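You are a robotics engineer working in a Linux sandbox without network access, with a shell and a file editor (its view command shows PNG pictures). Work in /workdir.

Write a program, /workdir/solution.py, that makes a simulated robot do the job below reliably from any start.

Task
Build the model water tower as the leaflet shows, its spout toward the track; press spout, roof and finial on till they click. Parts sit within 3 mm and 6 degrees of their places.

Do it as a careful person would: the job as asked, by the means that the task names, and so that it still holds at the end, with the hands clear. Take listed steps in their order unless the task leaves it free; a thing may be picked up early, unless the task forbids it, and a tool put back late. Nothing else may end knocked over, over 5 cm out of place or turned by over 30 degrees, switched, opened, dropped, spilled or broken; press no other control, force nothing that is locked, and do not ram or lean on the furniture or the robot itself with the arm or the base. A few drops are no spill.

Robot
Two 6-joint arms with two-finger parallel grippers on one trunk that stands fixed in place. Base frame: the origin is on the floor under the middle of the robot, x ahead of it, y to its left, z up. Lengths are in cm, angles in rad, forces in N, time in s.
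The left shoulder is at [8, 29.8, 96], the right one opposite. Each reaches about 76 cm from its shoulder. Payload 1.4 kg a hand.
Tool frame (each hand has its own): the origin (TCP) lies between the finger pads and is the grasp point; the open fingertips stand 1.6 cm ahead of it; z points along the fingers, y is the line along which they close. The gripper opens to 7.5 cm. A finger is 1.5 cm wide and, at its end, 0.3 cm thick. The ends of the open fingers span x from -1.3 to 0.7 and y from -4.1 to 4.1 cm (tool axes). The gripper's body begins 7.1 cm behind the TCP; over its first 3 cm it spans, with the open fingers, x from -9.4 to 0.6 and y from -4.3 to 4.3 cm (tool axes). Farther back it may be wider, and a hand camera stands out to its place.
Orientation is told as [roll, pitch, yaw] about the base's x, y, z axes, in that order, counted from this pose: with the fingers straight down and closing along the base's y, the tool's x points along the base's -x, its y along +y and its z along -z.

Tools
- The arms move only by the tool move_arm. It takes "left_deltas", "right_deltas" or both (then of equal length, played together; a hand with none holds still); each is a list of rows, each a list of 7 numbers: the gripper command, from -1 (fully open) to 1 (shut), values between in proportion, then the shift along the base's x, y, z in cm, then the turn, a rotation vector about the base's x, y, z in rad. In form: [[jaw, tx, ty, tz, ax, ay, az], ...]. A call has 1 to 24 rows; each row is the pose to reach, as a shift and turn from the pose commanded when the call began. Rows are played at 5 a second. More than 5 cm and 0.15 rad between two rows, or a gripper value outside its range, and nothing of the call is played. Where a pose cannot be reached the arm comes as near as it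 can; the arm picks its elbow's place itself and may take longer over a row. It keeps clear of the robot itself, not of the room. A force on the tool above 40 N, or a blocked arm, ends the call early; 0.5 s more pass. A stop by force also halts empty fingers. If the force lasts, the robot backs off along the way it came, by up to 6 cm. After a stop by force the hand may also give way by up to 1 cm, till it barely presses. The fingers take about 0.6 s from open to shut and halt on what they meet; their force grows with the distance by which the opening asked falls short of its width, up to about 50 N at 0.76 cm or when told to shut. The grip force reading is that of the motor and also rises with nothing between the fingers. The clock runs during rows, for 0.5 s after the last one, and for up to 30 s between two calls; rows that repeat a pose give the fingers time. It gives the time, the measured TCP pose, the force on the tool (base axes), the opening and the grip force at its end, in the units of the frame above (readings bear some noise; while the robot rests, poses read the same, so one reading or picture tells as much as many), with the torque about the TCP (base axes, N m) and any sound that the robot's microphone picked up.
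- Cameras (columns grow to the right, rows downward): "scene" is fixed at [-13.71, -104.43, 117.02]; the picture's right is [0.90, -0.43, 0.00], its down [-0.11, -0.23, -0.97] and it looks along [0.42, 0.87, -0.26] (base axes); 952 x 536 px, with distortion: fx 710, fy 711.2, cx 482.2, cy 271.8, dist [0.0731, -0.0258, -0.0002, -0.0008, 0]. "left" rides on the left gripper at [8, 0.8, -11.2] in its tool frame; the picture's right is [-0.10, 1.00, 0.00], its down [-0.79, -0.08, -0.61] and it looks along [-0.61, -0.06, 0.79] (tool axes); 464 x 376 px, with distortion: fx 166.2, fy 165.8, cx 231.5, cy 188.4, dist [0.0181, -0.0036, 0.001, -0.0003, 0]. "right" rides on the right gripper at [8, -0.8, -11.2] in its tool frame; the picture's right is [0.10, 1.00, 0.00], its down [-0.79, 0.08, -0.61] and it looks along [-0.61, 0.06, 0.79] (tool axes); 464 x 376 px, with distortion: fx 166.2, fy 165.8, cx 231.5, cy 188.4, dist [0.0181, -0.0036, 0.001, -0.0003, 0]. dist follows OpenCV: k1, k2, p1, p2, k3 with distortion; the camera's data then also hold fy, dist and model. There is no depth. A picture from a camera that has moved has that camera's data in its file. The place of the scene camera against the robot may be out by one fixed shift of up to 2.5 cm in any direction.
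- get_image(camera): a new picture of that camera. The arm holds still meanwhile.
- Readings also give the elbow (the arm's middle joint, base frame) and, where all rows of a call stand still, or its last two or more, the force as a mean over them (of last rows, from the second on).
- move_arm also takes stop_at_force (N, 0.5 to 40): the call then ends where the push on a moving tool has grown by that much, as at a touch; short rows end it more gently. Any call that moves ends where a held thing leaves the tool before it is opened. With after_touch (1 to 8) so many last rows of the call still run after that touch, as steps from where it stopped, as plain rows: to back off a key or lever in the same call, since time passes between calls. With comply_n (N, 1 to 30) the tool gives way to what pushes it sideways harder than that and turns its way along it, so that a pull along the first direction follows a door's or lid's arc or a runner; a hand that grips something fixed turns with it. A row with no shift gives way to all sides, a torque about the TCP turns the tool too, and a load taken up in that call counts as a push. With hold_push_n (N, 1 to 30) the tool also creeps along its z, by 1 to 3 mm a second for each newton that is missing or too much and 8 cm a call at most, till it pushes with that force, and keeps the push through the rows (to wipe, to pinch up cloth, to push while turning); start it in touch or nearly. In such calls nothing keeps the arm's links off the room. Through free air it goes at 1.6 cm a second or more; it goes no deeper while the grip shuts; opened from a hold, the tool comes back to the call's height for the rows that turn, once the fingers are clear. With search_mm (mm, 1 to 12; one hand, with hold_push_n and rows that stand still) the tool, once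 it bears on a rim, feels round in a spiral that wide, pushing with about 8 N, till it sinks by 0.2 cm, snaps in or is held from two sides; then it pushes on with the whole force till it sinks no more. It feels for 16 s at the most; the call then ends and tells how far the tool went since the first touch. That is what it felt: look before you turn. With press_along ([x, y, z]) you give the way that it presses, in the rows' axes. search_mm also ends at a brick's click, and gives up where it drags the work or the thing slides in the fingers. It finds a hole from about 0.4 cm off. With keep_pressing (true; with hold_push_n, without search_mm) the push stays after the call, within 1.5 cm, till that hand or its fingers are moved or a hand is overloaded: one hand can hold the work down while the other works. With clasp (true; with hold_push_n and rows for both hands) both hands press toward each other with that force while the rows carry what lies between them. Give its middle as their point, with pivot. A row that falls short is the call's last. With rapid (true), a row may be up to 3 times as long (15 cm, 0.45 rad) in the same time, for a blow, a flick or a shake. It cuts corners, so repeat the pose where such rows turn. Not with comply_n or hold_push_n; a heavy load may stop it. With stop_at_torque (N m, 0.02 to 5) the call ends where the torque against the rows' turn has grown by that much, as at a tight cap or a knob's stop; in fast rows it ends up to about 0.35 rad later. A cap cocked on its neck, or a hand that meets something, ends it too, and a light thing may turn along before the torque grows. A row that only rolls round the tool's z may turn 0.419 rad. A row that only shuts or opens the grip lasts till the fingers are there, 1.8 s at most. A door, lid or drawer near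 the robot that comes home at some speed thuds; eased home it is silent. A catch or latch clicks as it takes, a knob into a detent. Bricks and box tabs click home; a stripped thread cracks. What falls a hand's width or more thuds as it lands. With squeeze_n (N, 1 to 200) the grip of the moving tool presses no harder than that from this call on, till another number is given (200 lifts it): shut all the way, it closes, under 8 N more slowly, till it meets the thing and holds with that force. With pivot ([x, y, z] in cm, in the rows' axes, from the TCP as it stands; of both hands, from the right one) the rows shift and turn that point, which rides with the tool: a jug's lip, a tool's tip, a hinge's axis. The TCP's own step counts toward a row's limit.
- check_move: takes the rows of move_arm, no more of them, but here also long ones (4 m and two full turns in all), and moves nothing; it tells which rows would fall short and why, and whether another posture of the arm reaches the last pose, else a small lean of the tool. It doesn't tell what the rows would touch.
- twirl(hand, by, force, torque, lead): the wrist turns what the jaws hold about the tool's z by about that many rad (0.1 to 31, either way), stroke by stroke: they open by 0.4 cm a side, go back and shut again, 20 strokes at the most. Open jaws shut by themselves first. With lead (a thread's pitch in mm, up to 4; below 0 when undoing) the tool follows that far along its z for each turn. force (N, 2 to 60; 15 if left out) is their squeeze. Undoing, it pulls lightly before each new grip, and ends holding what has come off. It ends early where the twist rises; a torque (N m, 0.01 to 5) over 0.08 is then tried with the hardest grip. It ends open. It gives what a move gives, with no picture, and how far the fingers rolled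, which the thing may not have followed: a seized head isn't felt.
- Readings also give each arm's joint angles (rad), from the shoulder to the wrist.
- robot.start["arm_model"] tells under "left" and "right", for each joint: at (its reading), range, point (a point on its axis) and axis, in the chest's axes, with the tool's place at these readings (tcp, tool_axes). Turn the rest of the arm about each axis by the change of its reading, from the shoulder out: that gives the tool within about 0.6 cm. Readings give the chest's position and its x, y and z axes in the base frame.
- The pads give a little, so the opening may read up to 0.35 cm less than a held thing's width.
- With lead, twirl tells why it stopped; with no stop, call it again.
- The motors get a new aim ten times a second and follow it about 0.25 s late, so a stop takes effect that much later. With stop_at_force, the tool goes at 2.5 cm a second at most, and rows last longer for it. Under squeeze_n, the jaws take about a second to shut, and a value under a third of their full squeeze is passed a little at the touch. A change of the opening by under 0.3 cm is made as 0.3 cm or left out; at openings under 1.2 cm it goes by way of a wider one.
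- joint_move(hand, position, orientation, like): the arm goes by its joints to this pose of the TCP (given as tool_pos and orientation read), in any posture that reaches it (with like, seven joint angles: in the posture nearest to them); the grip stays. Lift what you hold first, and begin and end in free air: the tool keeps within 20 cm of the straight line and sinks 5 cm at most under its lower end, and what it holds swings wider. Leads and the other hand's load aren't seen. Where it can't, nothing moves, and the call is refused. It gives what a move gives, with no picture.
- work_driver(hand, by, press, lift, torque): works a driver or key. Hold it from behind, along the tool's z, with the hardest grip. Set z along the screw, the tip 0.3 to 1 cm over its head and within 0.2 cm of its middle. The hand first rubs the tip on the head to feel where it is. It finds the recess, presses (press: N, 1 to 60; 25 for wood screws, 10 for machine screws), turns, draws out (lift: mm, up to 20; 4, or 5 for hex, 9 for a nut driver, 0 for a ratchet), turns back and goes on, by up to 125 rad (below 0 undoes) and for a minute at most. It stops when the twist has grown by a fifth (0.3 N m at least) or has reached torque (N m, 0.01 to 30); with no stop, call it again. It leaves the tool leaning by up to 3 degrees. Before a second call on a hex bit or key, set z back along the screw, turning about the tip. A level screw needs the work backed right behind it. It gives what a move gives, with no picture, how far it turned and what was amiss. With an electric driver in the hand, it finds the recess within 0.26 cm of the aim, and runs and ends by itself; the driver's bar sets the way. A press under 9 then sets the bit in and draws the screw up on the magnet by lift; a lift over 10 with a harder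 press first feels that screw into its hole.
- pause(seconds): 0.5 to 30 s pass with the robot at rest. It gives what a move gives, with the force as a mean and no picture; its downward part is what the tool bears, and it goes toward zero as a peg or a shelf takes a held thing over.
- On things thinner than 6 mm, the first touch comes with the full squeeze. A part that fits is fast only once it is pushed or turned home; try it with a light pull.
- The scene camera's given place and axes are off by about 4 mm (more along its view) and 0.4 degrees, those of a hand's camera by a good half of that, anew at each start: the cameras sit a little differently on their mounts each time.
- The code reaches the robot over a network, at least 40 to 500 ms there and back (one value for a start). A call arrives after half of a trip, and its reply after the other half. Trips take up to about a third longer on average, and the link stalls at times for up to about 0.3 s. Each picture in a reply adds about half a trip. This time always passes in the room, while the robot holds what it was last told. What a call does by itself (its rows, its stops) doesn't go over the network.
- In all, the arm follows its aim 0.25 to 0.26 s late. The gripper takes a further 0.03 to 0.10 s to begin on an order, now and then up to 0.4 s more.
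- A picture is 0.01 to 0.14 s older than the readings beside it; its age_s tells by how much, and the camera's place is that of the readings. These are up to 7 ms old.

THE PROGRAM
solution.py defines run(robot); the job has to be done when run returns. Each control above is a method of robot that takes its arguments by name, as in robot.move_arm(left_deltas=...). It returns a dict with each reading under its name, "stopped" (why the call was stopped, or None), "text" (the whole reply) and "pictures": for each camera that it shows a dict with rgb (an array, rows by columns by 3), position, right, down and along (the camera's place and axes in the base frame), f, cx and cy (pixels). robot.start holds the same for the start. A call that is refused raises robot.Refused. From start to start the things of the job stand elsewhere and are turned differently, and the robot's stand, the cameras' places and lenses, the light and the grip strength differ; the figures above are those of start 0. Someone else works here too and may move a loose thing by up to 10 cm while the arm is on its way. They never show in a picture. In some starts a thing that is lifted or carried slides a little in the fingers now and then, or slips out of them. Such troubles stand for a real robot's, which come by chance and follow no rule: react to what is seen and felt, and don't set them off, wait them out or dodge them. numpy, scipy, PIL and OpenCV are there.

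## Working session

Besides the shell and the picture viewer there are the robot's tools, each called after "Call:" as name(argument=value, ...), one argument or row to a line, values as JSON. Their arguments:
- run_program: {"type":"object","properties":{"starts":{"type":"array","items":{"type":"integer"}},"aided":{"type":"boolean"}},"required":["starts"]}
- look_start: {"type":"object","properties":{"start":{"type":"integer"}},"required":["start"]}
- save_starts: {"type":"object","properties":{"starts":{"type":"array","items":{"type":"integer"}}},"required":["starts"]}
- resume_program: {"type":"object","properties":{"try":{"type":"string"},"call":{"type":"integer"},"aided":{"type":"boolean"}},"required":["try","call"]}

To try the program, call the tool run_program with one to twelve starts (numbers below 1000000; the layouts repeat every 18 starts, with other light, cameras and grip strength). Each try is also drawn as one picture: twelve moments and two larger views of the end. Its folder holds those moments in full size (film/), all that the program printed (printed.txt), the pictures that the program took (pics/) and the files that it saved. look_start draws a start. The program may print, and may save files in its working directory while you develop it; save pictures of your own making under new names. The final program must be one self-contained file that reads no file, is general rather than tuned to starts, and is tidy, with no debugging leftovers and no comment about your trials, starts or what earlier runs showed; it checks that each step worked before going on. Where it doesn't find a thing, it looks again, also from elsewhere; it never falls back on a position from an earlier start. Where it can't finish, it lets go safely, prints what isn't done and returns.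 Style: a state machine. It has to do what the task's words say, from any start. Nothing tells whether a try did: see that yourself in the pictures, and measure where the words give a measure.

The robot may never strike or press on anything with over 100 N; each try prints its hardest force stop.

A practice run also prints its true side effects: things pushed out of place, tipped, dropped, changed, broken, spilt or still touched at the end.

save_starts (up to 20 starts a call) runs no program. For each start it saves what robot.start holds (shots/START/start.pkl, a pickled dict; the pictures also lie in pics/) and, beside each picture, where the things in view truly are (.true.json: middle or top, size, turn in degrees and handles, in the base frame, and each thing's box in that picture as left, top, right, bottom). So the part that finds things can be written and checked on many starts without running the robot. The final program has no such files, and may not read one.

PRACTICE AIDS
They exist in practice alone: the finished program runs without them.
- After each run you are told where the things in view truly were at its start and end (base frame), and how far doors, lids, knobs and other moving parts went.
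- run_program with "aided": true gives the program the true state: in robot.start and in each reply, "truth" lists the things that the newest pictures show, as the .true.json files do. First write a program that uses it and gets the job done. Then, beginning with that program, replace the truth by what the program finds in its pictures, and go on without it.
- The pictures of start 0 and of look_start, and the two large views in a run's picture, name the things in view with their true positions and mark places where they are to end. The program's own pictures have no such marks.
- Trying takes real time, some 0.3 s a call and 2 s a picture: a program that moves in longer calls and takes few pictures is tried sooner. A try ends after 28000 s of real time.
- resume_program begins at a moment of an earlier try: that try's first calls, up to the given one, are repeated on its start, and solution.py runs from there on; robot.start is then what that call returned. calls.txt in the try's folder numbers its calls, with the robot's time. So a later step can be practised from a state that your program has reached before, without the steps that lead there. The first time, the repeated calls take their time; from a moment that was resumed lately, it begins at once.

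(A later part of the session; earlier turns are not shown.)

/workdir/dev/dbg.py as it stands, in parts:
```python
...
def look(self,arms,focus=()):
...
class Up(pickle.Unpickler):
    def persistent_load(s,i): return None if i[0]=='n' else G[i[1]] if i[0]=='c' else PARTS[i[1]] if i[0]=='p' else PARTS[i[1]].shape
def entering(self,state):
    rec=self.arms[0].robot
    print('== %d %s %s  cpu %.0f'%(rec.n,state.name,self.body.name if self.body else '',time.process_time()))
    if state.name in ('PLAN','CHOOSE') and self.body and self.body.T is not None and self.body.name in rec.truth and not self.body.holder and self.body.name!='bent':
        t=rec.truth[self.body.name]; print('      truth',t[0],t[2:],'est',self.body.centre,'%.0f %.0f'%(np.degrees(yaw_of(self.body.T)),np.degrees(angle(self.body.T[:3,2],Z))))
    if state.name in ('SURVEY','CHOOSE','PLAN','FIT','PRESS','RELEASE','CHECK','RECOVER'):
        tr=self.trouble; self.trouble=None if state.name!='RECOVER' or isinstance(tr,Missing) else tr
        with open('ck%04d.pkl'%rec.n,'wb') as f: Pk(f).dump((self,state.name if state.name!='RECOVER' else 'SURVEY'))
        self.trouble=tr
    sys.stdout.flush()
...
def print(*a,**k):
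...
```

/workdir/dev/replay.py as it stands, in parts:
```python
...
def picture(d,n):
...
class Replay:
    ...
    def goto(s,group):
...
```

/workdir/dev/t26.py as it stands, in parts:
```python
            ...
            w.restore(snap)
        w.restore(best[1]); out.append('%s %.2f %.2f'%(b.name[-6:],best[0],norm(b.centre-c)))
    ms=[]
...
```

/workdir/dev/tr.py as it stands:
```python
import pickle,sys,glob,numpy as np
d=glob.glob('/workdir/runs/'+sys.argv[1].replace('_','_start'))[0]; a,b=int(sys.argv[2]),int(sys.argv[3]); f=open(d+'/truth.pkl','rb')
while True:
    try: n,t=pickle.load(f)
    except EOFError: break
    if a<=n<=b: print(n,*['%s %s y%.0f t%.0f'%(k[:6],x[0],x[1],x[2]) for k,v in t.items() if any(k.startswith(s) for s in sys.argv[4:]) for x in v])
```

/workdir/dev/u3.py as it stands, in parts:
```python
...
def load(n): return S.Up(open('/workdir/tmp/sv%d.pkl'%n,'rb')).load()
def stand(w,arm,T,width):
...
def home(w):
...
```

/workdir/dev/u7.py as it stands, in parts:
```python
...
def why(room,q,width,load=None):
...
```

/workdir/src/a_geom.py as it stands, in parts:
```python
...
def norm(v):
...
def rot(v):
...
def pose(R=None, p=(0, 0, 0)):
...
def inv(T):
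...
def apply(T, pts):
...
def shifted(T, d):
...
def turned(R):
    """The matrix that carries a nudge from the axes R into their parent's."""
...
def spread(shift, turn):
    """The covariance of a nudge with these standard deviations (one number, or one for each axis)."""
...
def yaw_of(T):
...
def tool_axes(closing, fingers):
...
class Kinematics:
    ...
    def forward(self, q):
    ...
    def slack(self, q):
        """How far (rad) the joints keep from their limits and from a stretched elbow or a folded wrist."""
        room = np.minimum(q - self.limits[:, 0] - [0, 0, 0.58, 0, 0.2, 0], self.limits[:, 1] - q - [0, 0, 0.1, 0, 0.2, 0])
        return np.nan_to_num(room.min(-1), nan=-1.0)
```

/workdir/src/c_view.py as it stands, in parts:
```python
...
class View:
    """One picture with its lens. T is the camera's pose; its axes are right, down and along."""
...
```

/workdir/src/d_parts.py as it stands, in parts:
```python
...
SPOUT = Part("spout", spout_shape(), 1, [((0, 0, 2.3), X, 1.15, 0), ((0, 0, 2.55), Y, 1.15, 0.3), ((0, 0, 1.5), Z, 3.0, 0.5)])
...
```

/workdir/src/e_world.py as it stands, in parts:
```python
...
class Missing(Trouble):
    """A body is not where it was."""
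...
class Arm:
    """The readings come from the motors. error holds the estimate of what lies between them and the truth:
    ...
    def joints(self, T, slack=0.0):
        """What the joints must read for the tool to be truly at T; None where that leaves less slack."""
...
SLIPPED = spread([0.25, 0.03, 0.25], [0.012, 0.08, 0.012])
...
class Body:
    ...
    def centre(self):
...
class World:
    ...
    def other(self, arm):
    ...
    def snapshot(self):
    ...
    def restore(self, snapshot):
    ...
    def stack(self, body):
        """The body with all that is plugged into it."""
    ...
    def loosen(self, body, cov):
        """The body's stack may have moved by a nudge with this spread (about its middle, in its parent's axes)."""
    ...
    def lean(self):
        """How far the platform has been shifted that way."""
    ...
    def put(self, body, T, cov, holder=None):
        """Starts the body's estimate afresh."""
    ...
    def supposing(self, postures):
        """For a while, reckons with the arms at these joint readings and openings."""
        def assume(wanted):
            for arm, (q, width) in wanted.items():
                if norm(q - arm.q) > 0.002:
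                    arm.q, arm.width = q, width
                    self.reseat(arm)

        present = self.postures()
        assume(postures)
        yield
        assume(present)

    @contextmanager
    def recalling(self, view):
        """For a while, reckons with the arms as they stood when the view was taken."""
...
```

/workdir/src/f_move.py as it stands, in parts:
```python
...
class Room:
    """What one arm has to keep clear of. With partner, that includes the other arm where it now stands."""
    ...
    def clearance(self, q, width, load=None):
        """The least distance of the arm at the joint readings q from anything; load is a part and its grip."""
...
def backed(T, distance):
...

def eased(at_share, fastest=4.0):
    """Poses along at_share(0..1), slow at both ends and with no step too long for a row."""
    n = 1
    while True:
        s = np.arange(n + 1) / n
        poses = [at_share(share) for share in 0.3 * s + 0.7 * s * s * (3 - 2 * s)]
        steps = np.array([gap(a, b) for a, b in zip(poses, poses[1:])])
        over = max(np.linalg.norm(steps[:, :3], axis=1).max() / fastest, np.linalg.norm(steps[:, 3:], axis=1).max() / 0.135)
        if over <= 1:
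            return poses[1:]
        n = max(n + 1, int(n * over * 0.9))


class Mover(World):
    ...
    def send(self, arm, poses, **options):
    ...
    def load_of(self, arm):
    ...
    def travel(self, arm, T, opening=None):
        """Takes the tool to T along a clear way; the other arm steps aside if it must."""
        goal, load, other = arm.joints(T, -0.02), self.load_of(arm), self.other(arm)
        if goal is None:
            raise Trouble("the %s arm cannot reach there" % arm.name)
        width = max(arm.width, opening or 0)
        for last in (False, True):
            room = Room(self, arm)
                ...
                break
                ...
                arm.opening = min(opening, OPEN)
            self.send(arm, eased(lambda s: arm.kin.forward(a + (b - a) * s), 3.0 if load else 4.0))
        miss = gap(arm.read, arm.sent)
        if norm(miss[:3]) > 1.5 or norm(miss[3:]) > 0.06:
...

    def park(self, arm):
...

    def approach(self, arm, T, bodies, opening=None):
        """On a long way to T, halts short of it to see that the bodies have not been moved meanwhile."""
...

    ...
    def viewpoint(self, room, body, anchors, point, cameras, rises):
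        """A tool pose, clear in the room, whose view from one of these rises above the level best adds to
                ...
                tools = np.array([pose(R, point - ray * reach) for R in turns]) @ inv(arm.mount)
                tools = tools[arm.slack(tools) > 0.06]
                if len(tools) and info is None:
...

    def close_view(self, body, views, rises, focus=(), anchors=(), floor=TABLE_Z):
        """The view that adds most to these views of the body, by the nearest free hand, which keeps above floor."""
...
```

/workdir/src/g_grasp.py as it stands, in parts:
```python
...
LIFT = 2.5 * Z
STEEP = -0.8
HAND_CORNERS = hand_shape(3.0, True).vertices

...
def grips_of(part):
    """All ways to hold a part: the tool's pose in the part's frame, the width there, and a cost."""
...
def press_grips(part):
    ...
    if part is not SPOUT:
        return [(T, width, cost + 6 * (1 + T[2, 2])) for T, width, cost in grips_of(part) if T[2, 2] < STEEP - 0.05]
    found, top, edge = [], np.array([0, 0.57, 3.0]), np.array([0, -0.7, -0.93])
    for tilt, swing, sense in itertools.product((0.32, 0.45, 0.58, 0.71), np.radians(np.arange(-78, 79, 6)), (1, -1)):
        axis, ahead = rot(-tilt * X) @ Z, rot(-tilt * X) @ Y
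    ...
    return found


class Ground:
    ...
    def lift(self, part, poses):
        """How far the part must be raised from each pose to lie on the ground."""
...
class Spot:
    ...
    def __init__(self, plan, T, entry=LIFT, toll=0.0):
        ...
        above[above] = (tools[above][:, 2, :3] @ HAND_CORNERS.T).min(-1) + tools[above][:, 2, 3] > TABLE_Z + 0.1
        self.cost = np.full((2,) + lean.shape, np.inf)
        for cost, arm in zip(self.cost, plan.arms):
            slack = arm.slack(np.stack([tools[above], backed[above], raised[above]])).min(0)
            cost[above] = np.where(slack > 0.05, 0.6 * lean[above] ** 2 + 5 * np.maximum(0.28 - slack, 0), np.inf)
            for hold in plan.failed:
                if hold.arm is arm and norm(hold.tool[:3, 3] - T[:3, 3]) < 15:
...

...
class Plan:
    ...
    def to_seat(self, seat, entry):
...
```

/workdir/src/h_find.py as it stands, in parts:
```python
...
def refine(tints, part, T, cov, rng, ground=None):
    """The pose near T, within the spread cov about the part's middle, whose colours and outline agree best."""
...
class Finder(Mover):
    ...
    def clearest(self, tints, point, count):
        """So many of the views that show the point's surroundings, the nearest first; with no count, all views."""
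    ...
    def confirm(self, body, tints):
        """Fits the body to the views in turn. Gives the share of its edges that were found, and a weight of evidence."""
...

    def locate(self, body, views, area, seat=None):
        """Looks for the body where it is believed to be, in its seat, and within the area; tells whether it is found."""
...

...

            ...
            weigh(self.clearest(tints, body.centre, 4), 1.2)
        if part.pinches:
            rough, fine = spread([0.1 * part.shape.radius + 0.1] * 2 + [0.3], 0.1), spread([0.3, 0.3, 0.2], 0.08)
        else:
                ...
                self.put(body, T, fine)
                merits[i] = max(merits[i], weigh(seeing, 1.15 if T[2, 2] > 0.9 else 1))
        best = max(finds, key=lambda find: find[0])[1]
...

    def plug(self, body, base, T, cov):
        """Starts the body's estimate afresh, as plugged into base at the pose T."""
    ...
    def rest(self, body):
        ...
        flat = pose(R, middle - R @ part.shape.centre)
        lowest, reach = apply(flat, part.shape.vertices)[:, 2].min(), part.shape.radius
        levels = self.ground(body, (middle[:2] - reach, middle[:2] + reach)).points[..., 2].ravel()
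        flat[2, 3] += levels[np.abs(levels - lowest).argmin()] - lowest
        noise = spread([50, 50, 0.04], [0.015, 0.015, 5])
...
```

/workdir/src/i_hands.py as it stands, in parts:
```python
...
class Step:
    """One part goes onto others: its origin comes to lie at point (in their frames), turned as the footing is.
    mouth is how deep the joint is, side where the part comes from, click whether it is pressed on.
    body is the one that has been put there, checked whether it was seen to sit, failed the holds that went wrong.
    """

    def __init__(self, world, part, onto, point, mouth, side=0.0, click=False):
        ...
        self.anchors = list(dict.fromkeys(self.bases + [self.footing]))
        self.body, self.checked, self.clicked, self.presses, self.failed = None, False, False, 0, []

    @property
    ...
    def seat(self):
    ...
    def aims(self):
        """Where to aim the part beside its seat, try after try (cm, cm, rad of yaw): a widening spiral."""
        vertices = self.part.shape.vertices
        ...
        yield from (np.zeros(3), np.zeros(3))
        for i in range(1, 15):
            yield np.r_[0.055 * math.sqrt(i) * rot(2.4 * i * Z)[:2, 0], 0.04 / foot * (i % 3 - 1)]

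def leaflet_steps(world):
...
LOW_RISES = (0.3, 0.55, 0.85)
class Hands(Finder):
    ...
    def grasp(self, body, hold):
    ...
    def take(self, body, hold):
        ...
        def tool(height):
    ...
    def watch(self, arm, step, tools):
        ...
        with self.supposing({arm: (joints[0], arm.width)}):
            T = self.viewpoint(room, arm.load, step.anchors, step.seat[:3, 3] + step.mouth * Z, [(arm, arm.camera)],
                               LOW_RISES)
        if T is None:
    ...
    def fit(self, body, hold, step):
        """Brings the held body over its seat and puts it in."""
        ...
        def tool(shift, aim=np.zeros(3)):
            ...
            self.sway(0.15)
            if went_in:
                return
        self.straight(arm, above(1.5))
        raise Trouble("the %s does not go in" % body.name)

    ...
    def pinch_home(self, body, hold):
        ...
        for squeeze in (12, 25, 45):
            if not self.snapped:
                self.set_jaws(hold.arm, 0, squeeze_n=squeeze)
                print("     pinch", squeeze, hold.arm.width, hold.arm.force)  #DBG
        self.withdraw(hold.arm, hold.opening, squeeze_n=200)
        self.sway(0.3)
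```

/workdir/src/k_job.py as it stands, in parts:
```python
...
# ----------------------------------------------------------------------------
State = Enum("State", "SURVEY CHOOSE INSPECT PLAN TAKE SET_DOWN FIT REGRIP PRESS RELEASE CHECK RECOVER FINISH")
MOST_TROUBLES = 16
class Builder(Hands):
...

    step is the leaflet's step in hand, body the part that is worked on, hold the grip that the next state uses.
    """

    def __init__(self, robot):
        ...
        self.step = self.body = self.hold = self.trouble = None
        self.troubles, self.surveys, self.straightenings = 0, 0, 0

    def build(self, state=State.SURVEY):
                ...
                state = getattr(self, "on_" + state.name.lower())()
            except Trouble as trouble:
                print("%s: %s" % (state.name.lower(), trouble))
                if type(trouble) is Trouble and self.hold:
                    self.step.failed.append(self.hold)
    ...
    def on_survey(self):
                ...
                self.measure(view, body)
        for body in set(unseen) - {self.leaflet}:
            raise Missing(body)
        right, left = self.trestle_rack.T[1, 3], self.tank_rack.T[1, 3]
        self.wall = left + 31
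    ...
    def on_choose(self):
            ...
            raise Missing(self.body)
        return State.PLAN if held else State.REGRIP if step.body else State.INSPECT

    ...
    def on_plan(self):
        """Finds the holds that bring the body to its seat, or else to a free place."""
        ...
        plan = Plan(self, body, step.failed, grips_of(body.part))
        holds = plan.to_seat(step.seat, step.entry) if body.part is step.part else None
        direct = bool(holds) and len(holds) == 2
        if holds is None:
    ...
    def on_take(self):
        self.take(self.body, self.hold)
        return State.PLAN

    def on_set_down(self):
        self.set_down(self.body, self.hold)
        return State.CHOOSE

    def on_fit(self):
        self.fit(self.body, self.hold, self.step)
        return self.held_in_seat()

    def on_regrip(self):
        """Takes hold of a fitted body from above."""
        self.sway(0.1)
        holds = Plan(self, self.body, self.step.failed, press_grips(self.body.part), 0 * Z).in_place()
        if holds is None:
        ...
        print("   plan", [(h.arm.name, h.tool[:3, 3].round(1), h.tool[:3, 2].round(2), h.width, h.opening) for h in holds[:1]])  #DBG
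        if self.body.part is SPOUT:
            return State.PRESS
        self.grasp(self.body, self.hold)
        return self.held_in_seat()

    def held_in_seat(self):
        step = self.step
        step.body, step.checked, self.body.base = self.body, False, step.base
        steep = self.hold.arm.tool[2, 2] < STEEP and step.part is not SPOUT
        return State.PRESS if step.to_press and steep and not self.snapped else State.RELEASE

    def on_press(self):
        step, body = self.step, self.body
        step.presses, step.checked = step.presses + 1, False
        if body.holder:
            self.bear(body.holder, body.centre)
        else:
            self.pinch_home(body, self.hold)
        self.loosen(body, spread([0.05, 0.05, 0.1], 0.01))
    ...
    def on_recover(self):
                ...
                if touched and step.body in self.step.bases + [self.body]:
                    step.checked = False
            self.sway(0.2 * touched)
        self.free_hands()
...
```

```bash
cd /workdir/dev; export OMP_NUM_THREADS=1; grep -n "PRESS spout" -B3 -A22 ../runs/022_start3/log.txt | cut -c1-200 | grep -v look | head -50; cat > tt.py <<'E'
from u7 import *
def grips(tilts,swings):
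    found, top, edge = [], np.array([0, 0.57, 3.0]), np.array([0, -0.7, -0.93])
    for tilt, swing, sense in itertools.product(tilts, np.radians(swings), (1, -1)):
        axis, ahead = rot(-tilt * X) @ Z, rot(-tilt * X) @ Y
        R = tool_axes(sense * axis, rot(swing * axis) @ ahead)
        span = (top - edge) @ R
        across = 0.05 - max(span[0], 0)
        on_finger = [across, -span[1] / 2, min(0.8, 1.6 + 1.2 * across)]
        found.append((pose(R, edge + 0.1 * Z - R @ on_finger), abs(span[1]), (tilt,round(np.degrees(swing)),sense)))
    return found
for n in (3,1,9,17):
    w=load(n); used=[]
    for st in w.steps[:5]:
        b=next(b for b in w.parts if b.part is st.part and b not in used); used.append(b); w.put(b,st.seat,spread(.1,.01)); b.base=st.base
    home(w); print(n,w.footing.T[:2,3],np.degrees(yaw_of(w.footing.T)))
    for a in w.arms:
        room=Room(w,a,[b],partner=False); res=[]
        for T,wd,tag in grips((0.32,0.45,0.58,0.71),np.arange(-114,115,6)):
            P=b.T@T; sl=min(a.slack(P),a.slack(backed(P,3.5)))
            if sl>-0.1:
                q=a.joints(P,-1); c=room.clearance(q,wd+1.0)
                if c>-0.3 and n==3: print('  ',a.name,tag,'%.2f %.2f'%(a.slack(P),a.slack(backed(P,3.5))),q.round(2),why(room,q,wd+1.0)[0])
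                if c>0.1 and sl>0.05: res.append(tag)
        print(a.name,res)
E
python tt.py
```

```text
346-      truth [47.7 -6.8 82.7] (90.0, 6) est [47.722 -6.914 82.688] 91 5
347-== 296 REGRIP spout  cpu 128
348-   plan [('right', array([42.6, -7.1, 85. ]), array([ 0.35,  0.07, -0.94]), np.float64(6.482588523705122), 7.5)]
349:== 296 PRESS spout  cpu 128
351-         spout err [-0.03 -0.01  0.  ] y-3 t6
353-         ('spout', 1, 3.3, 41, 0.63, 0.67, 0.1, 'TAKEN') spout err [ 0.01 -0.07 -0.03] y-3 t6
355-         spout err [ 0.01 -0.1  -0.02] y-3 t6
357-         spout err [ 0.01 -0.09 -0.03] y-3 t6
358-  grasp error [ 0.01   0.029 -0.     0.002  0.003 -0.026]
359-     bear right 4.0 [2.4 2.1 2.5] [-0.18   0.02  -0.14   0.002  0.002 -0.001]
360-     bear right 8.0 [2.6 3.  6.7] [-0.09   0.03  -0.28   0.001 -0.001 -0.001]
361-     bear right 12.0 [-0.9 -1.   9.5] [-0.06   0.    -0.46  -0.005 -0.001 -0.   ]
362-     bear right 16.0 [-1.  -2.  15.2] [ 0.    -0.06  -0.62  -0.007 -0.007 -0.001]
363-     bear right 20.0 [-1.  -1.  19.7] [-0.04  -0.09  -0.75  -0.012 -0.003 -0.   ]
364-     bear right 24.0 [ 0.6  1.3 23.3] [-0.21  -0.24  -0.95  -0.014 -0.002  0.002]
365-     bear right 28.0 [-0.6  0.4 25.1] [-0.37  -0.34  -1.35  -0.021  0.009  0.003]
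366-   #316 TEXT heard: snap
367-     bear right 32.0 [ 0.6  0.9 31.7] [-0.26  -0.37  -1.55  -0.026 -0.003  0.004]
368-   #317 TRUE MOVE spout [48.4 -6.8 82.5] [48.9 -6.7 82.5] 90.0 2
369-   #320 TRUE MOVE platform [43.7 -6.9 81.1] [42.9 -7.  81. ] 93.0 0
370-   #320 TRUE MOVE spout [48.5 -6.7 82.4] [47.6 -6.8 82.6] 90.0 0
371-== 320 CHECK spout  cpu 129
3 [42.172 -7.069] 93.49272054879725
   left (0.32, 78, -1) 0.02 -0.05 [ 0.4   1.21  1.45 -0.88  0.25  1.03] ('[5.8 7.7 1.6]@[ 0.2  2.6 -0.1]', 0.5)
   left (0.45, 66, -1) -0.06 -0.08 [0.42 1.25 1.01 0.34 0.18 0.11] ('[5.8 7.7 1.6]@[ 0.5  2.6 -0.1]', 0.5)
   left (0.45, 72, -1) -0.03 -0.08 [ 0.41  1.16  1.34 -0.34  0.21  0.54] ('[5.8 7.7 1.6]@[ 0.6  2.6 -1.1]', 0.5)
   left (0.45, 78, -1) 0.04 -0.03 [ 0.41  1.16  1.5  -0.8   0.27  0.84] ('[5.8 7.7 1.6]@[ 0.2  2.6 -0.1]', 0.5)
   left (0.45, 84, -1) 0.12 0.06 [ 0.41  1.17  1.6  -1.1   0.36  1.01] ('[5.9 5.9 3.5]@[ -1.5   4.8 -16.6]', -0.04)
   left (0.58, 66, -1) -0.00 -0.03 [0.43 1.18 1.1  0.3  0.23 0.01] ('[5.8 7.7 1.6]@[ 0.5  2.5 -0.1]', 0.5)
   left (0.58, 72, -1) 0.02 -0.03 [ 0.42  1.11  1.39 -0.28  0.25  0.37] ('[5.8 7.7 1.6]@[ 0.6  2.5 -1.1]', 0.49)
   left (0.58, 78, -1) 0.06 0.00 [ 0.42  1.11  1.55 -0.75  0.3   0.66] ('[5.8 7.7 1.6]@[ 0.2  2.5 -0.1]', 0.5)
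   left (0.58, 84, -1) 0.14 0.07 [ 0.42  1.14  1.64 -1.08  0.37  0.86] ('[5.9 5.9 3.5]@[ -0.8   4.3 -16.6]', 0.3)
   left (0.71, 60, -1) 0.08 0.06 [ 0.45  1.26  0.84  0.75  0.32 -0.35] ('[5.8 7.7 1.6]@[ 0.5  2.4 -0.1]', 0.49)
   left (0.71, 66, -1) 0.06 0.03 [ 0.44  1.12  1.2   0.24  0.29 -0.08] ('[5.8 7.7 1.6]@[-0.4  2.4  1.5]', 0.5)
   left (0.71, 72, -1) 0.06 0.01 [ 0.43  1.06  1.44 -0.27  0.29  0.22] ('[5.8 7.7 1.6]@[ 0.6  2.4 -1.1]', 0.49)
   left (0.71, 78, -1) 0.09 0.03 [ 0.42  1.07  1.59 -0.71  0.33  0.5 ] ('[5.8 7.7 1.6]@[ 0.2  2.4 -0.1]', 0.49)
   left (0.71, 84, -1) 0.15 0.08 [ 0.42  1.11  1.68 -1.07  0.39  0.71] ('[5.8 7.7 1.6]@[ 0.1  2.4 -0.5]', 0.49)
left [(0.58, 84, -1), (0.71, 60, -1), (0.71, 84, -1)]
right []
1 [45.617  5.917] 76.05664076516021
left []
right [(0.32, -84, 1), (0.32, -78, 1), (0.45, -84, 1), (0.45, -78, 1), (0.45, -72, 1), (0.58, -84, 1), (0.58, -78, 1), (0.58, -72, 1), (0.58, -66, 1), (0.58, -60, 1), (0.71, -84, 1), (0.71, -78, 1), (0.71, -72, 1), (0.71, -66, 1), (0.71, -60, 1), (0.71, -54, 1)]
9 [53.354  2.377] 132.30825798004116
left [(0.32, 60, -1), (0.45, 48, -1), (0.45, 54, -1), (0.45, 60, -1), (0.45, 66, -1), (0.45, 72, -1), (0.45, 78, -1), (0.58, 48, -1), (0.58, 54, -1), (0.58, 60, -1), (0.58, 66, -1), (0.58, 72, -1), (0.58, 78, -1), (0.71, 42, -1), (0.71, 48, -1), (0.71, 54, -1), (0.71, 60, -1), (0.71, 66, -1), (0.71, 72, -1), (0.71, 78, -1)]
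right []
17 [32.141  5.795] 152.2675699156253
left [(0.32, 6, -1), (0.32, 42, -1), (0.32, 48, -1), (0.45, 0, -1), (0.45, 6, -1), (0.45, 12, -1), (0.45, 18, -1), (0.45, 24, -1), (0.45, 30, -1), (0.45, 36, -1), (0.45, 42, -1), (0.45, 48, -1), (0.58, 0, -1), (0.58, 6, -1), (0.58, 12, -1), (0.58, 18, -1), (0.58, 24, -1), (0.58, 30, -1), (0.58, 36, -1), (0.58, 42, -1), (0.58, 48, -1), (0.71, -6, -1), (0.71, 0, -1), (0.71, 6, -1), (0.71, 12, -1), (0.71, 18, -1), (0.71, 24, -1), (0.71, 30, -1), (0.71, 36, -1), (0.71, 42, -1)]
right []
```

```bash
cd /workdir; cp -r src src_bak5; cat > dev/ed.py <<'E'
"""tiny editing helper"""
def sub(name,old,new):
    import glob
    f=glob.glob('/workdir/src/%s_*.py'%name)[0]; s=open(f).read()
    assert s.count(old)==1,(name,s.count(old),old)
    open(f,'w').write(s.replace(old,new))
def cut(name,a,b,new):
    import glob
    f=glob.glob('/workdir/src/%s_*.py'%name)[0]; s=open(f).read()
    assert s.count(a)==1,(name,s.count(a),a)
    i=s.index(a); j=s.index(b,i) if b else len(s)
    open(f,'w').write(s[:i]+new+s[j:])
E
cd dev; python - <<'E'
from ed import *
cut('a','        room = np.minimum(q - self.limits',None,'''        low, high = self.limits[:, 0] + [0, 0, 0.58, 0, 0.12, 0], self.limits[:, 1] - [0, 0, 0.1, 0, 0.12, 0]
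        return np.nan_to_num(np.minimum(q - low, high - q).min(-1), nan=-1.0)
''')
sub('e','''        assume(postures)
        yield
        assume(present)
''','''        assume(postures)
        try:
            yield
        finally:
            assume(present)
''')
# joint speed in travel
sub('f','''def eased(at_share, fastest=4.0):
    """Poses along at_share(0..1), slow at both ends and with no step too long for a row."""
    n = 1
''','''def eased(at_share, fastest, n=1):
    """At least n poses along at_share(0..1), slow at both ends and with no step too long for a row."""
''')
sub('f','''            self.send(arm, eased(lambda s: arm.kin.forward(a + (b - a) * s), 3.0 if load else 4.0))
''','''            rows = 1 + int(np.abs(b - a).max() / 0.14)
            self.send(arm, eased(lambda s: arm.kin.forward(a + (b - a) * s), 3.0 if load else 4.0, rows))
''')
sub('f','tools = tools[arm.slack(tools) > 0.06]','tools = tools[arm.slack(tools) > 0.1]')
sub('f','''    def approach(self''','''    def hold_up(self, arm):
        """Takes the held body to the nearest place with free air all around it."""
        room, load = Room(self, arm, partner=False), self.load_of(arm)
        for shift in sorted(itertools.product((0, -9), (0, -11, 11), (3, 8, 14)), key=norm):
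            q = arm.joints(shifted(arm.tool, shift), 0.1)
            if q is not None and room.clearance(q, arm.width, load) > 4:
                return self.travel(arm, shifted(arm.tool, shift))
        self.park(arm)

    def approach(self''')
# planner
sub('g','''for T, width, cost in grips_of(part) if T[2, 2] < STEEP - 0.05]''','''for T, width, cost in grips_of(part) if T[2, 2] < -0.65]''')
sub('g','np.arange(-78, 79, 6)','np.arange(-84, 85, 6)')
sub('g','''        self.cost = np.full((2,) + lean.shape, np.inf)
''','''        self.cost, least = np.full((2,) + lean.shape, np.inf), np.full(lean.shape, 0.05)
        if plan.body.holder:
            least[0] = 0
''')
sub('g','''            cost[above] = np.where(slack > 0.05, 0.6 * lean[above] ** 2 + 5 * np.maximum(0.28 - slack, 0), np.inf)
''','''            strain = 0.6 * lean[above] ** 2 + np.interp(slack, [0, 0.13, 0.3], [2.8, 0.85, 0])
            cost[above] = np.where(slack > least[above], strain, np.inf)
''')
# finder
cut('h','    def locate(self','        if part.pinches:\n            rough','''    def weigh(self, body, tints, trust, finds):
        """Tries the body's pose against the views, and adds what comes of it to the finds if it is borne out.
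        Then returns to the first of the finds, which is the state before the search. Gives the weight of evidence."""
        match, merit = self.confirm(body, tints) if tints else (0, 0)
        merit *= trust * (0.3 if any(norm(body.centre - decoy) < 2 for decoy in body.decoys) else 1)
        if match > 0.38 and (body.holder or self.beneath(body).lift(body.part, body.T[None])[0] > -1.5):
            finds.append((merit, self.snapshot()))
        self.restore(finds[0][1])
        return merit

    def adopt(self, finds):
        merit, best = max(finds, key=lambda find: find[0])
        [print("      found" if merit else "      NOT found", *note) for note in sorted(self.notes, key=lambda n: -n[0])[:2 * (len(self.notes) > 0 and "rack" not in self.notes[0][1] and self.notes[0][1] not in ("footing", "leaflet"))]]  #DBG
        self.restore(best)
        return merit > 0

    def locate_held(self, body, views):
        """Looks for the held body, which may have slid along the pads and swung about them."""
        arm, finds, tints = body.holder, [(0.0, self.snapshot())], self.tints(views, 7, [body])
        self.notes = []  #DBG
        slid = turned(arm.tool[:3, :3]) @ (9 * SLIPPED + spread(0.15, 0.02)) @ turned(arm.tool[:3, :3]).T
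        self.weigh(body, tints, 1.1, finds)
        print("      believed", *self.notes[0])  #DBG
        for swing in (0, 0, -0.3, 0.3, -0.6, 0.6, -1, 1, -1.5, 1.5):
            T = refine(tints, body.part, arm.tool @ pose(rot(swing * Y)) @ body.T, slid, self.rng)
            self.put(body, inv(arm.tool) @ T, spread([0.3, 0.15, 0.3], 0.06), arm)
            self.weigh(body, tints, 1, finds)
        return self.adopt(finds)

    def locate(self, body, views, area, seat=None):
        """Looks for the body where it is believed to be, in its seat, and within the area; tells whether it is found."""
        part, finds, tried = body.part, [(0.0, self.snapshot())], []
        self.notes = []  #DBG
        tints, ground = self.tints(views, 7 if part.pinches else 22, self.stack(body)), self.ground(body, area)
        if body.T is not None:
            self.weigh(body, self.clearest(tints, body.centre, 4), 1.2, finds)
            print("      believed", *self.notes[:1])  #DBG
        if seat is not None:
            self.put(body, seat, spread(0.15, 0.03))
            self.weigh(body, self.clearest(tints, body.centre, 4), 1.2, finds)
''')
cut('h','                merits[i] = max(merits[i], weigh(','    def plug(','''                merits[i] = max(merits[i], self.weigh(body, seeing, 1.15 if T[2, 2] > 0.9 else 1, finds))
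        return self.adopt(finds)

''')
sub('h','''    def weigh(self''','''    def beneath(self, body):
        return self.ground(body, (body.centre[:2] - body.shape.radius, body.centre[:2] + body.shape.radius))

    def weigh(self''')
sub('h','''        lowest, reach = apply(flat, part.shape.vertices)[:, 2].min(), part.shape.radius
        levels = self.ground(body, (middle[:2] - reach, middle[:2] + reach)).points[..., 2].ravel()
''','''        lowest, levels = apply(flat, part.shape.vertices)[:, 2].min(), self.beneath(body).points[..., 2].ravel()
''')
# hands
sub('i','''    body is the one that has been put there, checked whether it was seen to sit, failed the holds that went wrong.
''','''    body is the one that has been put there, checked whether it was seen to sit;
    failed are the holds that went wrong, watched the camera that saw it miss the joint.
''')
sub('i','''        self.body, self.checked, self.clicked, self.presses, self.failed = None, False, False, 0, []
''','''        self.body, self.checked, self.clicked, self.presses = None, False, False, 0
        self.failed, self.watched, self.spiral = [], [], itertools.cycle(range(1, 13))
''')
sub('i','''        """Where to aim the part beside its seat, try after try (cm, cm, rad of yaw): a widening spiral."""''','''        """Where to aim the part beside its seat (cm, cm, rad of yaw): straight, then on along a widening spiral."""''')
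sub('i','''        for i in range(1, 15):
            yield np.r_[0.055''','''        for i in itertools.islice(self.spiral, 6):
            yield np.r_[0.06''')
sub('i','''            T = self.viewpoint(room, arm.load, step.anchors, step.seat[:3, 3] + step.mouth * Z, [(arm, arm.camera)],
                               LOW_RISES)''','''            cameras = [(arm, arm.camera)] + step.watched
            T = self.viewpoint(room, arm.load, step.anchors, step.seat[:3, 3] + step.mouth * Z, cameras, LOW_RISES)''')
sub('i','''            if went_in:
                return
''','''            if went_in:
                return
            step.watched = [(self.other(arm), self.other(arm).camera)]
''')
# job
sub('k','"SURVEY CHOOSE INSPECT PLAN TAKE SET_DOWN FIT REGRIP PRESS RELEASE CHECK RECOVER FINISH"','"SURVEY CHOOSE INSPECT PLAN TAKE EXAMINE SET_DOWN FIT REGRIP PRESS RELEASE CHECK RECOVER FINISH"')
sub('k','''            except Trouble as trouble:
                print("%s: %s" % (state.name.lower(), trouble))
''','''            except Exception as trouble:
                print("%s: %s" % (state.name.lower(), trouble))
                isinstance(trouble, Trouble) or print("CRASH " + traceback.format_exc())  #DBG
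''')
sub('k','''            except Trouble as trouble:
                print("finish''','''            except Exception as trouble:
                print("finish''')
sub('k','return State.PLAN if held else State.REGRIP','return State.EXAMINE if held else State.REGRIP')
sub('k','''        self.take(self.body, self.hold)
        return State.PLAN
''','''        self.take(self.body, self.hold)
        doubt = math.sqrt(self.cov.diagonal()[self.body.slot[:3]].sum())
        return State.EXAMINE if doubt > 0.16 else State.PLAN

    def on_examine(self):
        """Finds out, with the other hand's camera, how the body sits in the fingers."""
        body, arm = self.body, self.body.holder
        self.hold_up(arm)
        views = self.look([arm])
        for _ in range(2):
            views.append(self.close_view(body, views, (0.45, 0.75, 1.05)))
        self.loosen(body, SLIPPED)
        self.unsure = not self.locate_held(body, views)
        return State.PLAN
''')
sub('k','''        holds = plan.to_seat(step.seat, step.entry) if body.part is step.part else None
''','''        holds = plan.to_seat(step.seat, step.entry) if body.part is step.part and not self.unsure else None
        self.unsure = False
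''')
sub('k','''        self.troubles, self.surveys, self.straightenings = 0, 0, 0
''','''        self.troubles, self.surveys, self.straightenings, self.unsure = 0, 0, 0, False
''')
sub('k','''    step is the leaflet's step in hand, body the part that is worked on, hold the grip that the next state uses.
''','''    step is the leaflet's step in hand, body the part that is worked on, hold the grip that the next state uses;
    unsure tells that it could not be made out how the body sits in the fingers.
''')
sub('k','''        if self.body.part is SPOUT:
            return State.PRESS
        self.grasp(self.body, self.hold)
        return self.held_in_seat()

    def held_in_seat(self):
        step = self.step
        step.body, step.checked, self.body.base = self.body, False, step.base
        steep = self.hold.arm.tool[2, 2] < STEEP and step.part is not SPOUT
        return State.PRESS if step.to_press and steep and not self.snapped else State.RELEASE
''','''        if self.body.part is not SPOUT:
            self.grasp(self.body, self.hold)
            self.body.base = self.step.base
        return State.PRESS
''')
sub('k','''        self.fit(self.body, self.hold, self.step)
        return self.held_in_seat()
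''','''        step, body = self.step, self.body
        self.fit(body, self.hold, step)
        step.body, step.checked, body.base = body, False, step.base
        steep = self.hold.arm.tool[2, 2] < -0.8 and step.part is not SPOUT
        return State.PRESS if step.to_press and steep and not self.snapped else State.RELEASE
''')
sub('g','STEEP = -0.8\n','')
sub('k','''        step.presses, step.checked = step.presses + 1, False
''','''        step.checked = False
''')
sub('k','''        if not self.snapped:
            step.failed.append(self.hold)
''','''        if not self.snapped:
            step.presses += 1
            step.failed.append(self.hold)
''')
sub('k','''        for body in set(unseen) - {self.leaflet}:
            raise Missing(body)
''','''        if unseen and unseen[0] in self.landmarks:
            raise Missing(unseen[0])
''')
E
sed -i 's/S\.STEEP/-0.8/' u3.py; sed -i "s/'SURVEY','CHOOSE','PLAN','FIT'/'SURVEY','CHOOSE','PLAN','EXAMINE','FIT'/" dbg.py; grep -n STEEP ../src/*.py
export OMP_NUM_THREADS=1; time ( (python u3.py 0 1 2 3 4 5 6 7 8 > ../tmp/a.txt 2>&1 &  python u3.py 9 10 11 12 13 14 15 16 17 > ../tmp/b.txt 2>&1; wait) ); cat ../tmp/a.txt ../tmp/b.txt | sed 's/ w[0-9]*\/[0-9]*//g'
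```

```text
Traceback (most recent call last):
  File "/workdir/dev/u3.py", line 27, in <module>
    w.watch(arm,st,[T,S.backed(hold.tool,3.5)]); eye=(got[0][1]@got[0][0].mount)[:3,3]-st.seat[:3,3]
    ~~~~~~~^^^^^^^^^^^^^^^^^^^^^^^^^^^^^^^^^^^^
  File "sol", line 2214, in watch
AttributeError: 'Step' object has no attribute 'watched'
Traceback (most recent call last):
  File "/workdir/dev/u3.py", line 27, in <module>
    w.watch(arm,st,[T,S.backed(hold.tool,3.5)]); eye=(got[0][1]@got[0][0].mount)[:3,3]-st.seat[:3,3]
    ~~~~~~~^^^^^^^^^^^^^^^^^^^^^^^^^^^^^^^^^^^^
  File "sol", line 2214, in watch
AttributeError: 'Step' object has no attribute 'watched'
real	0m1.221s
user	0m2.198s
sys	0m0.176s
```

```bash
cd /workdir/dev; python - <<'E'
s=open('dbg.py').read()
s=s.replace("def entering(self,state):","""_load=Up.load
def _upgraded(s):
    r=_load(s); w=r[0] if isinstance(r,tuple) else r
    fresh=leaflet_steps(w)
    for st,f in zip(w.steps,fresh):
        for k,v in f.__dict__.items():
            if not hasattr(st,k): setattr(st,k,v)
    for k,v in dict(unsure=False).items():
        if not hasattr(w,k): setattr(w,k,v)
    return r
Up.load=_upgraded
def _step_state(s): return {k:v for k,v in s.__dict__.items() if k!='spiral'}
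Step.__getstate__=_step_state
def entering(self,state):""",1)
open('dbg.py','w').write(s)
E
export OMP_NUM_THREADS=1; time ( (python u3.py 0 1 2 3 4 5 6 7 8 > ../tmp/a.txt 2>&1 &  python u3.py 9 10 11 12 13 14 15 16 17 > ../tmp/b.txt 2>&1; wait) ); cat ../tmp/a.txt ../tmp/b.txt | sed 's/ w[0-9]*\/[0-9]*//g'
```

```text
0 casi:r 2.1 L66 | be:l 0.6 L42 | be:l 0.3 L30 | atfo:l 2.2 L18 | spo:lr 14.4 24s L78 Pl64 | ta:l 0.2 L24 | ro:l 0.4 L24 | fini:l 7.4 L72 Pl24 | ladd:l 8.0 L72
1 casi:r 0.2 L24 | be:r 0.5 L36 | be:r 0.2 L24 | atfo:l 3.8 L0 | spo:l 8.2 L66 Pr85 | ta:l 0.2 L24 | ro:l 0.6 L6 | fini:l 7.5 L72 Pl12 | ladd:r 1.5 L48
2 casi:r 0.0 L0 | be:r 0.0 L0 | be:r 0.0 L0 | atfo:l 4.9 L12 | spo:lr 13.9 18s L78 Pr64 | ta:l 0.2 L24 | ro:r 0.7 L0 | fini:l 7.7 L72 Pr6 | ladd:r 0.8 L6
3 casi:r 0.0 L0 | be:r 0.0 L6 | be:r 0.0 L0 | atfo:l 4.7 L24 | spo:ll 13.4 25s L66 Pl75 | ta:l 0.1 L18 | ro:l 0.7 L24 | fini:l 7.1 L72 Pr12 | ladd:r 1.6 L42
4 casi:r 0.0 L6 | be:r 0.0 L0 | be:r 0.0 L0 | atfo:l 1.6 L18 | spo:lrr 19.4 13s L24 Pl64 | ta:l 0.1 L18 | ro:l 0.6 L24 | fini:l 2.8 L66 Pr0 | ladd:r 0.3 L0
5 casi:rr 9.6 L66 | be:l 0.8 L48 | be:l 0.3 L30 | atfo:l 2.5 L18 | spo:l 7.5 L78 Pl64 | ta:l 0.2 L24 | ro:l 0.7 L24 | fini:l 7.3 L90 Pl24 | ladd:r 2.6 L54
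6 casi:r 0.5 L36 | be:r 0.3 L30 | be:l 0.5 L36 | atfo:l 2.2 L6 | spo:lll 20.5 20s L18 Pr64 | ta:l 0.0 L6 | ro:l 0.7 L18 | fini:l 6.5 L66 Pl12 | ladd:rl 8.0 L6
7 casi:r 0.0 L0 | be:r 0.0 L0 | be:r 0.0 L6 | atfo:l 1.2 L24 | spo:lr 13.9 12s L66 Pl57 | ta:l 0.0 L6 | ro:l 0.4 L18 | fini:ll 19.4 24s L84 Pl12 | ladd:r 1.0 L12
8 casi:rr 8.4 L66 | be:r 0.1 L12 | be:r 1.6 L24 | atfo:l 3.4 L6 | spo:lr 14.1 19s L66 Pl64 | ta:l 0.0 L6 | ro:l 0.6 L12 | fini:l 2.6 L54 Pl12 | ladd:l 6.4 L78
9 casi:r 1.0 L36 | be:r 0.5 L36 | be:r 0.2 L24 | atfo:l 5.3 L30 | spo:l 7.4 L66 Pl74 | ta:l 0.2 L30 | ro:l 1.4 L30 | fini:r 5.5 L84 Pl30 | ladd:r 1.5 L48
10 casi:r 0.3 L30 | be:r 0.2 L24 | be:r 0.5 L36 | atfo:l 5.1 L18 | spo:lrrr 31.1 20s L24 Pr64 | ta:l 0.3 L30 | ro:l 1.2 L30 | fini:l 5.4 L84 Pl30 | ladd:rl 12.1 11s L78
11 casi:r 0.1 L18 | be:r 0.1 L12 | be:r 0.2 L24 | atfo:l 3.6 L12 | spo:lll 20.5 12s L18 Pr64 | ta:l 0.0 L0 | ro:l 0.6 L0 | fini:l 5.6 L72 Pl0 | ladd:l 8.8 L66
12 casi:r 0.5 L36 | be:r 0.2 L24 | be:r 1.0 L30 | atfo:l 5.7 L36 | spo:lr 13.7 27s L66 Pl64 | ta:l 0.6 L42 | ro:l 0.9 L42 Pr30 | fini:l 8.2 L66 Pr30 | ladd:rl 11.0 10s L84
13 casi:r 0.1 L18 | be:r 0.1 L18 | be:l 0.3 L30 | atfo:l 2.6 L0 | spo:lr 14.1 19s L66 Pr64 | ta:l 0.1 L24 | ro:l 0.7 L24 | fini:l 0.9 L12 | ladd:l 8.0 L72
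14 casi:r 3.0 L72 | be:r 0.3 L30 | be:l 6.1 L30 | atfo:r 3.3 L30 | spo:llr 24.2 20s L24 Pr64 | ta:l 0.1 L24 | ro:l 1.2 L24 | fini:r 3.6 L90 Pl24 | ladd:l 7.2 L78
15 casi:rl 5.3 L42 | be:r 0.8 L48 | be:r 2.4 L54 | atfo:l 5.7 L36 | spo:rr 16.2 10s L48 Pr64 | ta:l 0.6 L42 | ro:l 1.1 L42 Pr42 | fini:l 3.4 L90 Pr42 | ladd:rr 10.8 L84
16 casi:rr 6.6 L66 | be:r 0.0 L6 | be:l 0.1 L18 | atfo:l 1.9 L30 | spo:NONE inf | ta:l 0.0 L0 | ro:l 1.0 L6 | fini:lr 15.8 9s L90 Pl0 | ladd:r 4.5 L24
17 casi:r 0.0 L6 | be:r 0.0 L6 | be:r 0.0 L0 | atfo:l 0.9 L0 | spo:lrrl 29.5 12s L18 Pl57 | ta:l 0.0 L6 | ro:l 0.6 L0 | fini:l 10.7 L84 Pl0 | ladd:r 1.6 L42
real	4m19.334s
user	8m22.461s
sys	0m1.098s
```

```bash
cd /workdir/dev; export OMP_NUM_THREADS=1; cat > tt.py <<'E'
from u7 import *
S.print=builtins.print
r=Replay('022_0',548); w=r.w
def travel(arm,T,opening=None):
    print('travel',arm.name,T[:3,3],T[:3,2]); stand(w,arm,T,opening or arm.width)
w.travel=travel
for n in (553,554): name,p=picture(r.d,n); r.stub.p[name]=p
ph=Arm.photograph
def photo(arm):
    v=View(r.stub.p[arm.name]); v.arm,v.T=arm,arm.camera; return v
Arm.photograph=photo
t=time.process_time(); print(w.on_examine(),w.unsure,time.process_time()-t); print(w.on_plan())
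Arm.photograph=ph
# real views near the seat
r=Replay('022_0',548); w=r.w; b=w.body; b.holder.width=.24
vs=w.look(r.goto([553,554]),[])
print(b.centre); w.loosen(b,SLIPPED); print(w.locate_held(b,vs),b.centre, w.footing.centre)
E
python tt.py; python tr.py 022_0 553 554 ladder footing; cd ..; python dev/build.py final out=tmp/f.py; python -m pyflakes tmp/f.py 2>&1 | head; python dev/build.py
```

```text
travel left [39.667  6.958 80.378] [-0.234 -0.427 -0.874]
travel right [40.971 -0.872 80.293] [-0.01   0.607 -0.794]
travel right [40.682 -3.322 82.649] [-0.357  0.575 -0.736]
      believed -53 ladder [37.855  3.711 78.408] [ 0.866  0.    -0.499] 0.35/28! 0.22/80! 0.06/137!
      NOT found 12 ladder [37.666  3.725 80.397] [ 0.859 -0.01   0.511] 0.54/23 0.14/25! 0.19/79!
      NOT found 9 ladder [37.71   3.834 80.486] [ 0.862 -0.004  0.506] 0.53/24 0.14/25! 0.19/78!
State.PLAN True 3.0315871540000003
   plan [('left', array([39.7,  6.9, 80.4]), array([-0.23, -0.43, -0.87]), 0.24, None), ('left', array([39.7,  6.8, 74.8]), array([-0.26, -0.44, -0.86]), 0.24, 1.94)] None
State.SET_DOWN
[64.116 14.171 82.246]
      believed 24 ladder [64.094 13.866 81.986] [ 0.867 -0.002 -0.498] 0.42/104 0.55/31
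      found 26 ladder [64.178 13.968 81.673] [ 0.895  0.004 -0.446] 0.44/96 0.59/29
      found 25 ladder [64.389 14.593 80.95 ] [ 0.88   0.02  -0.475] 0.51/92 0.49/19
True [64.094 13.866 81.986] [57.048 13.2   72.99 ]
553 footin [56.7 13.3 73. ] y-81 t0 ladder [63.7 13.7 81.7] y-80 t2
554 footin [56.7 13.3 73. ] y-81 t0 ladder [63.7 13.7 81.7] y-80 t2
python3.13: No module named pyflakes
```

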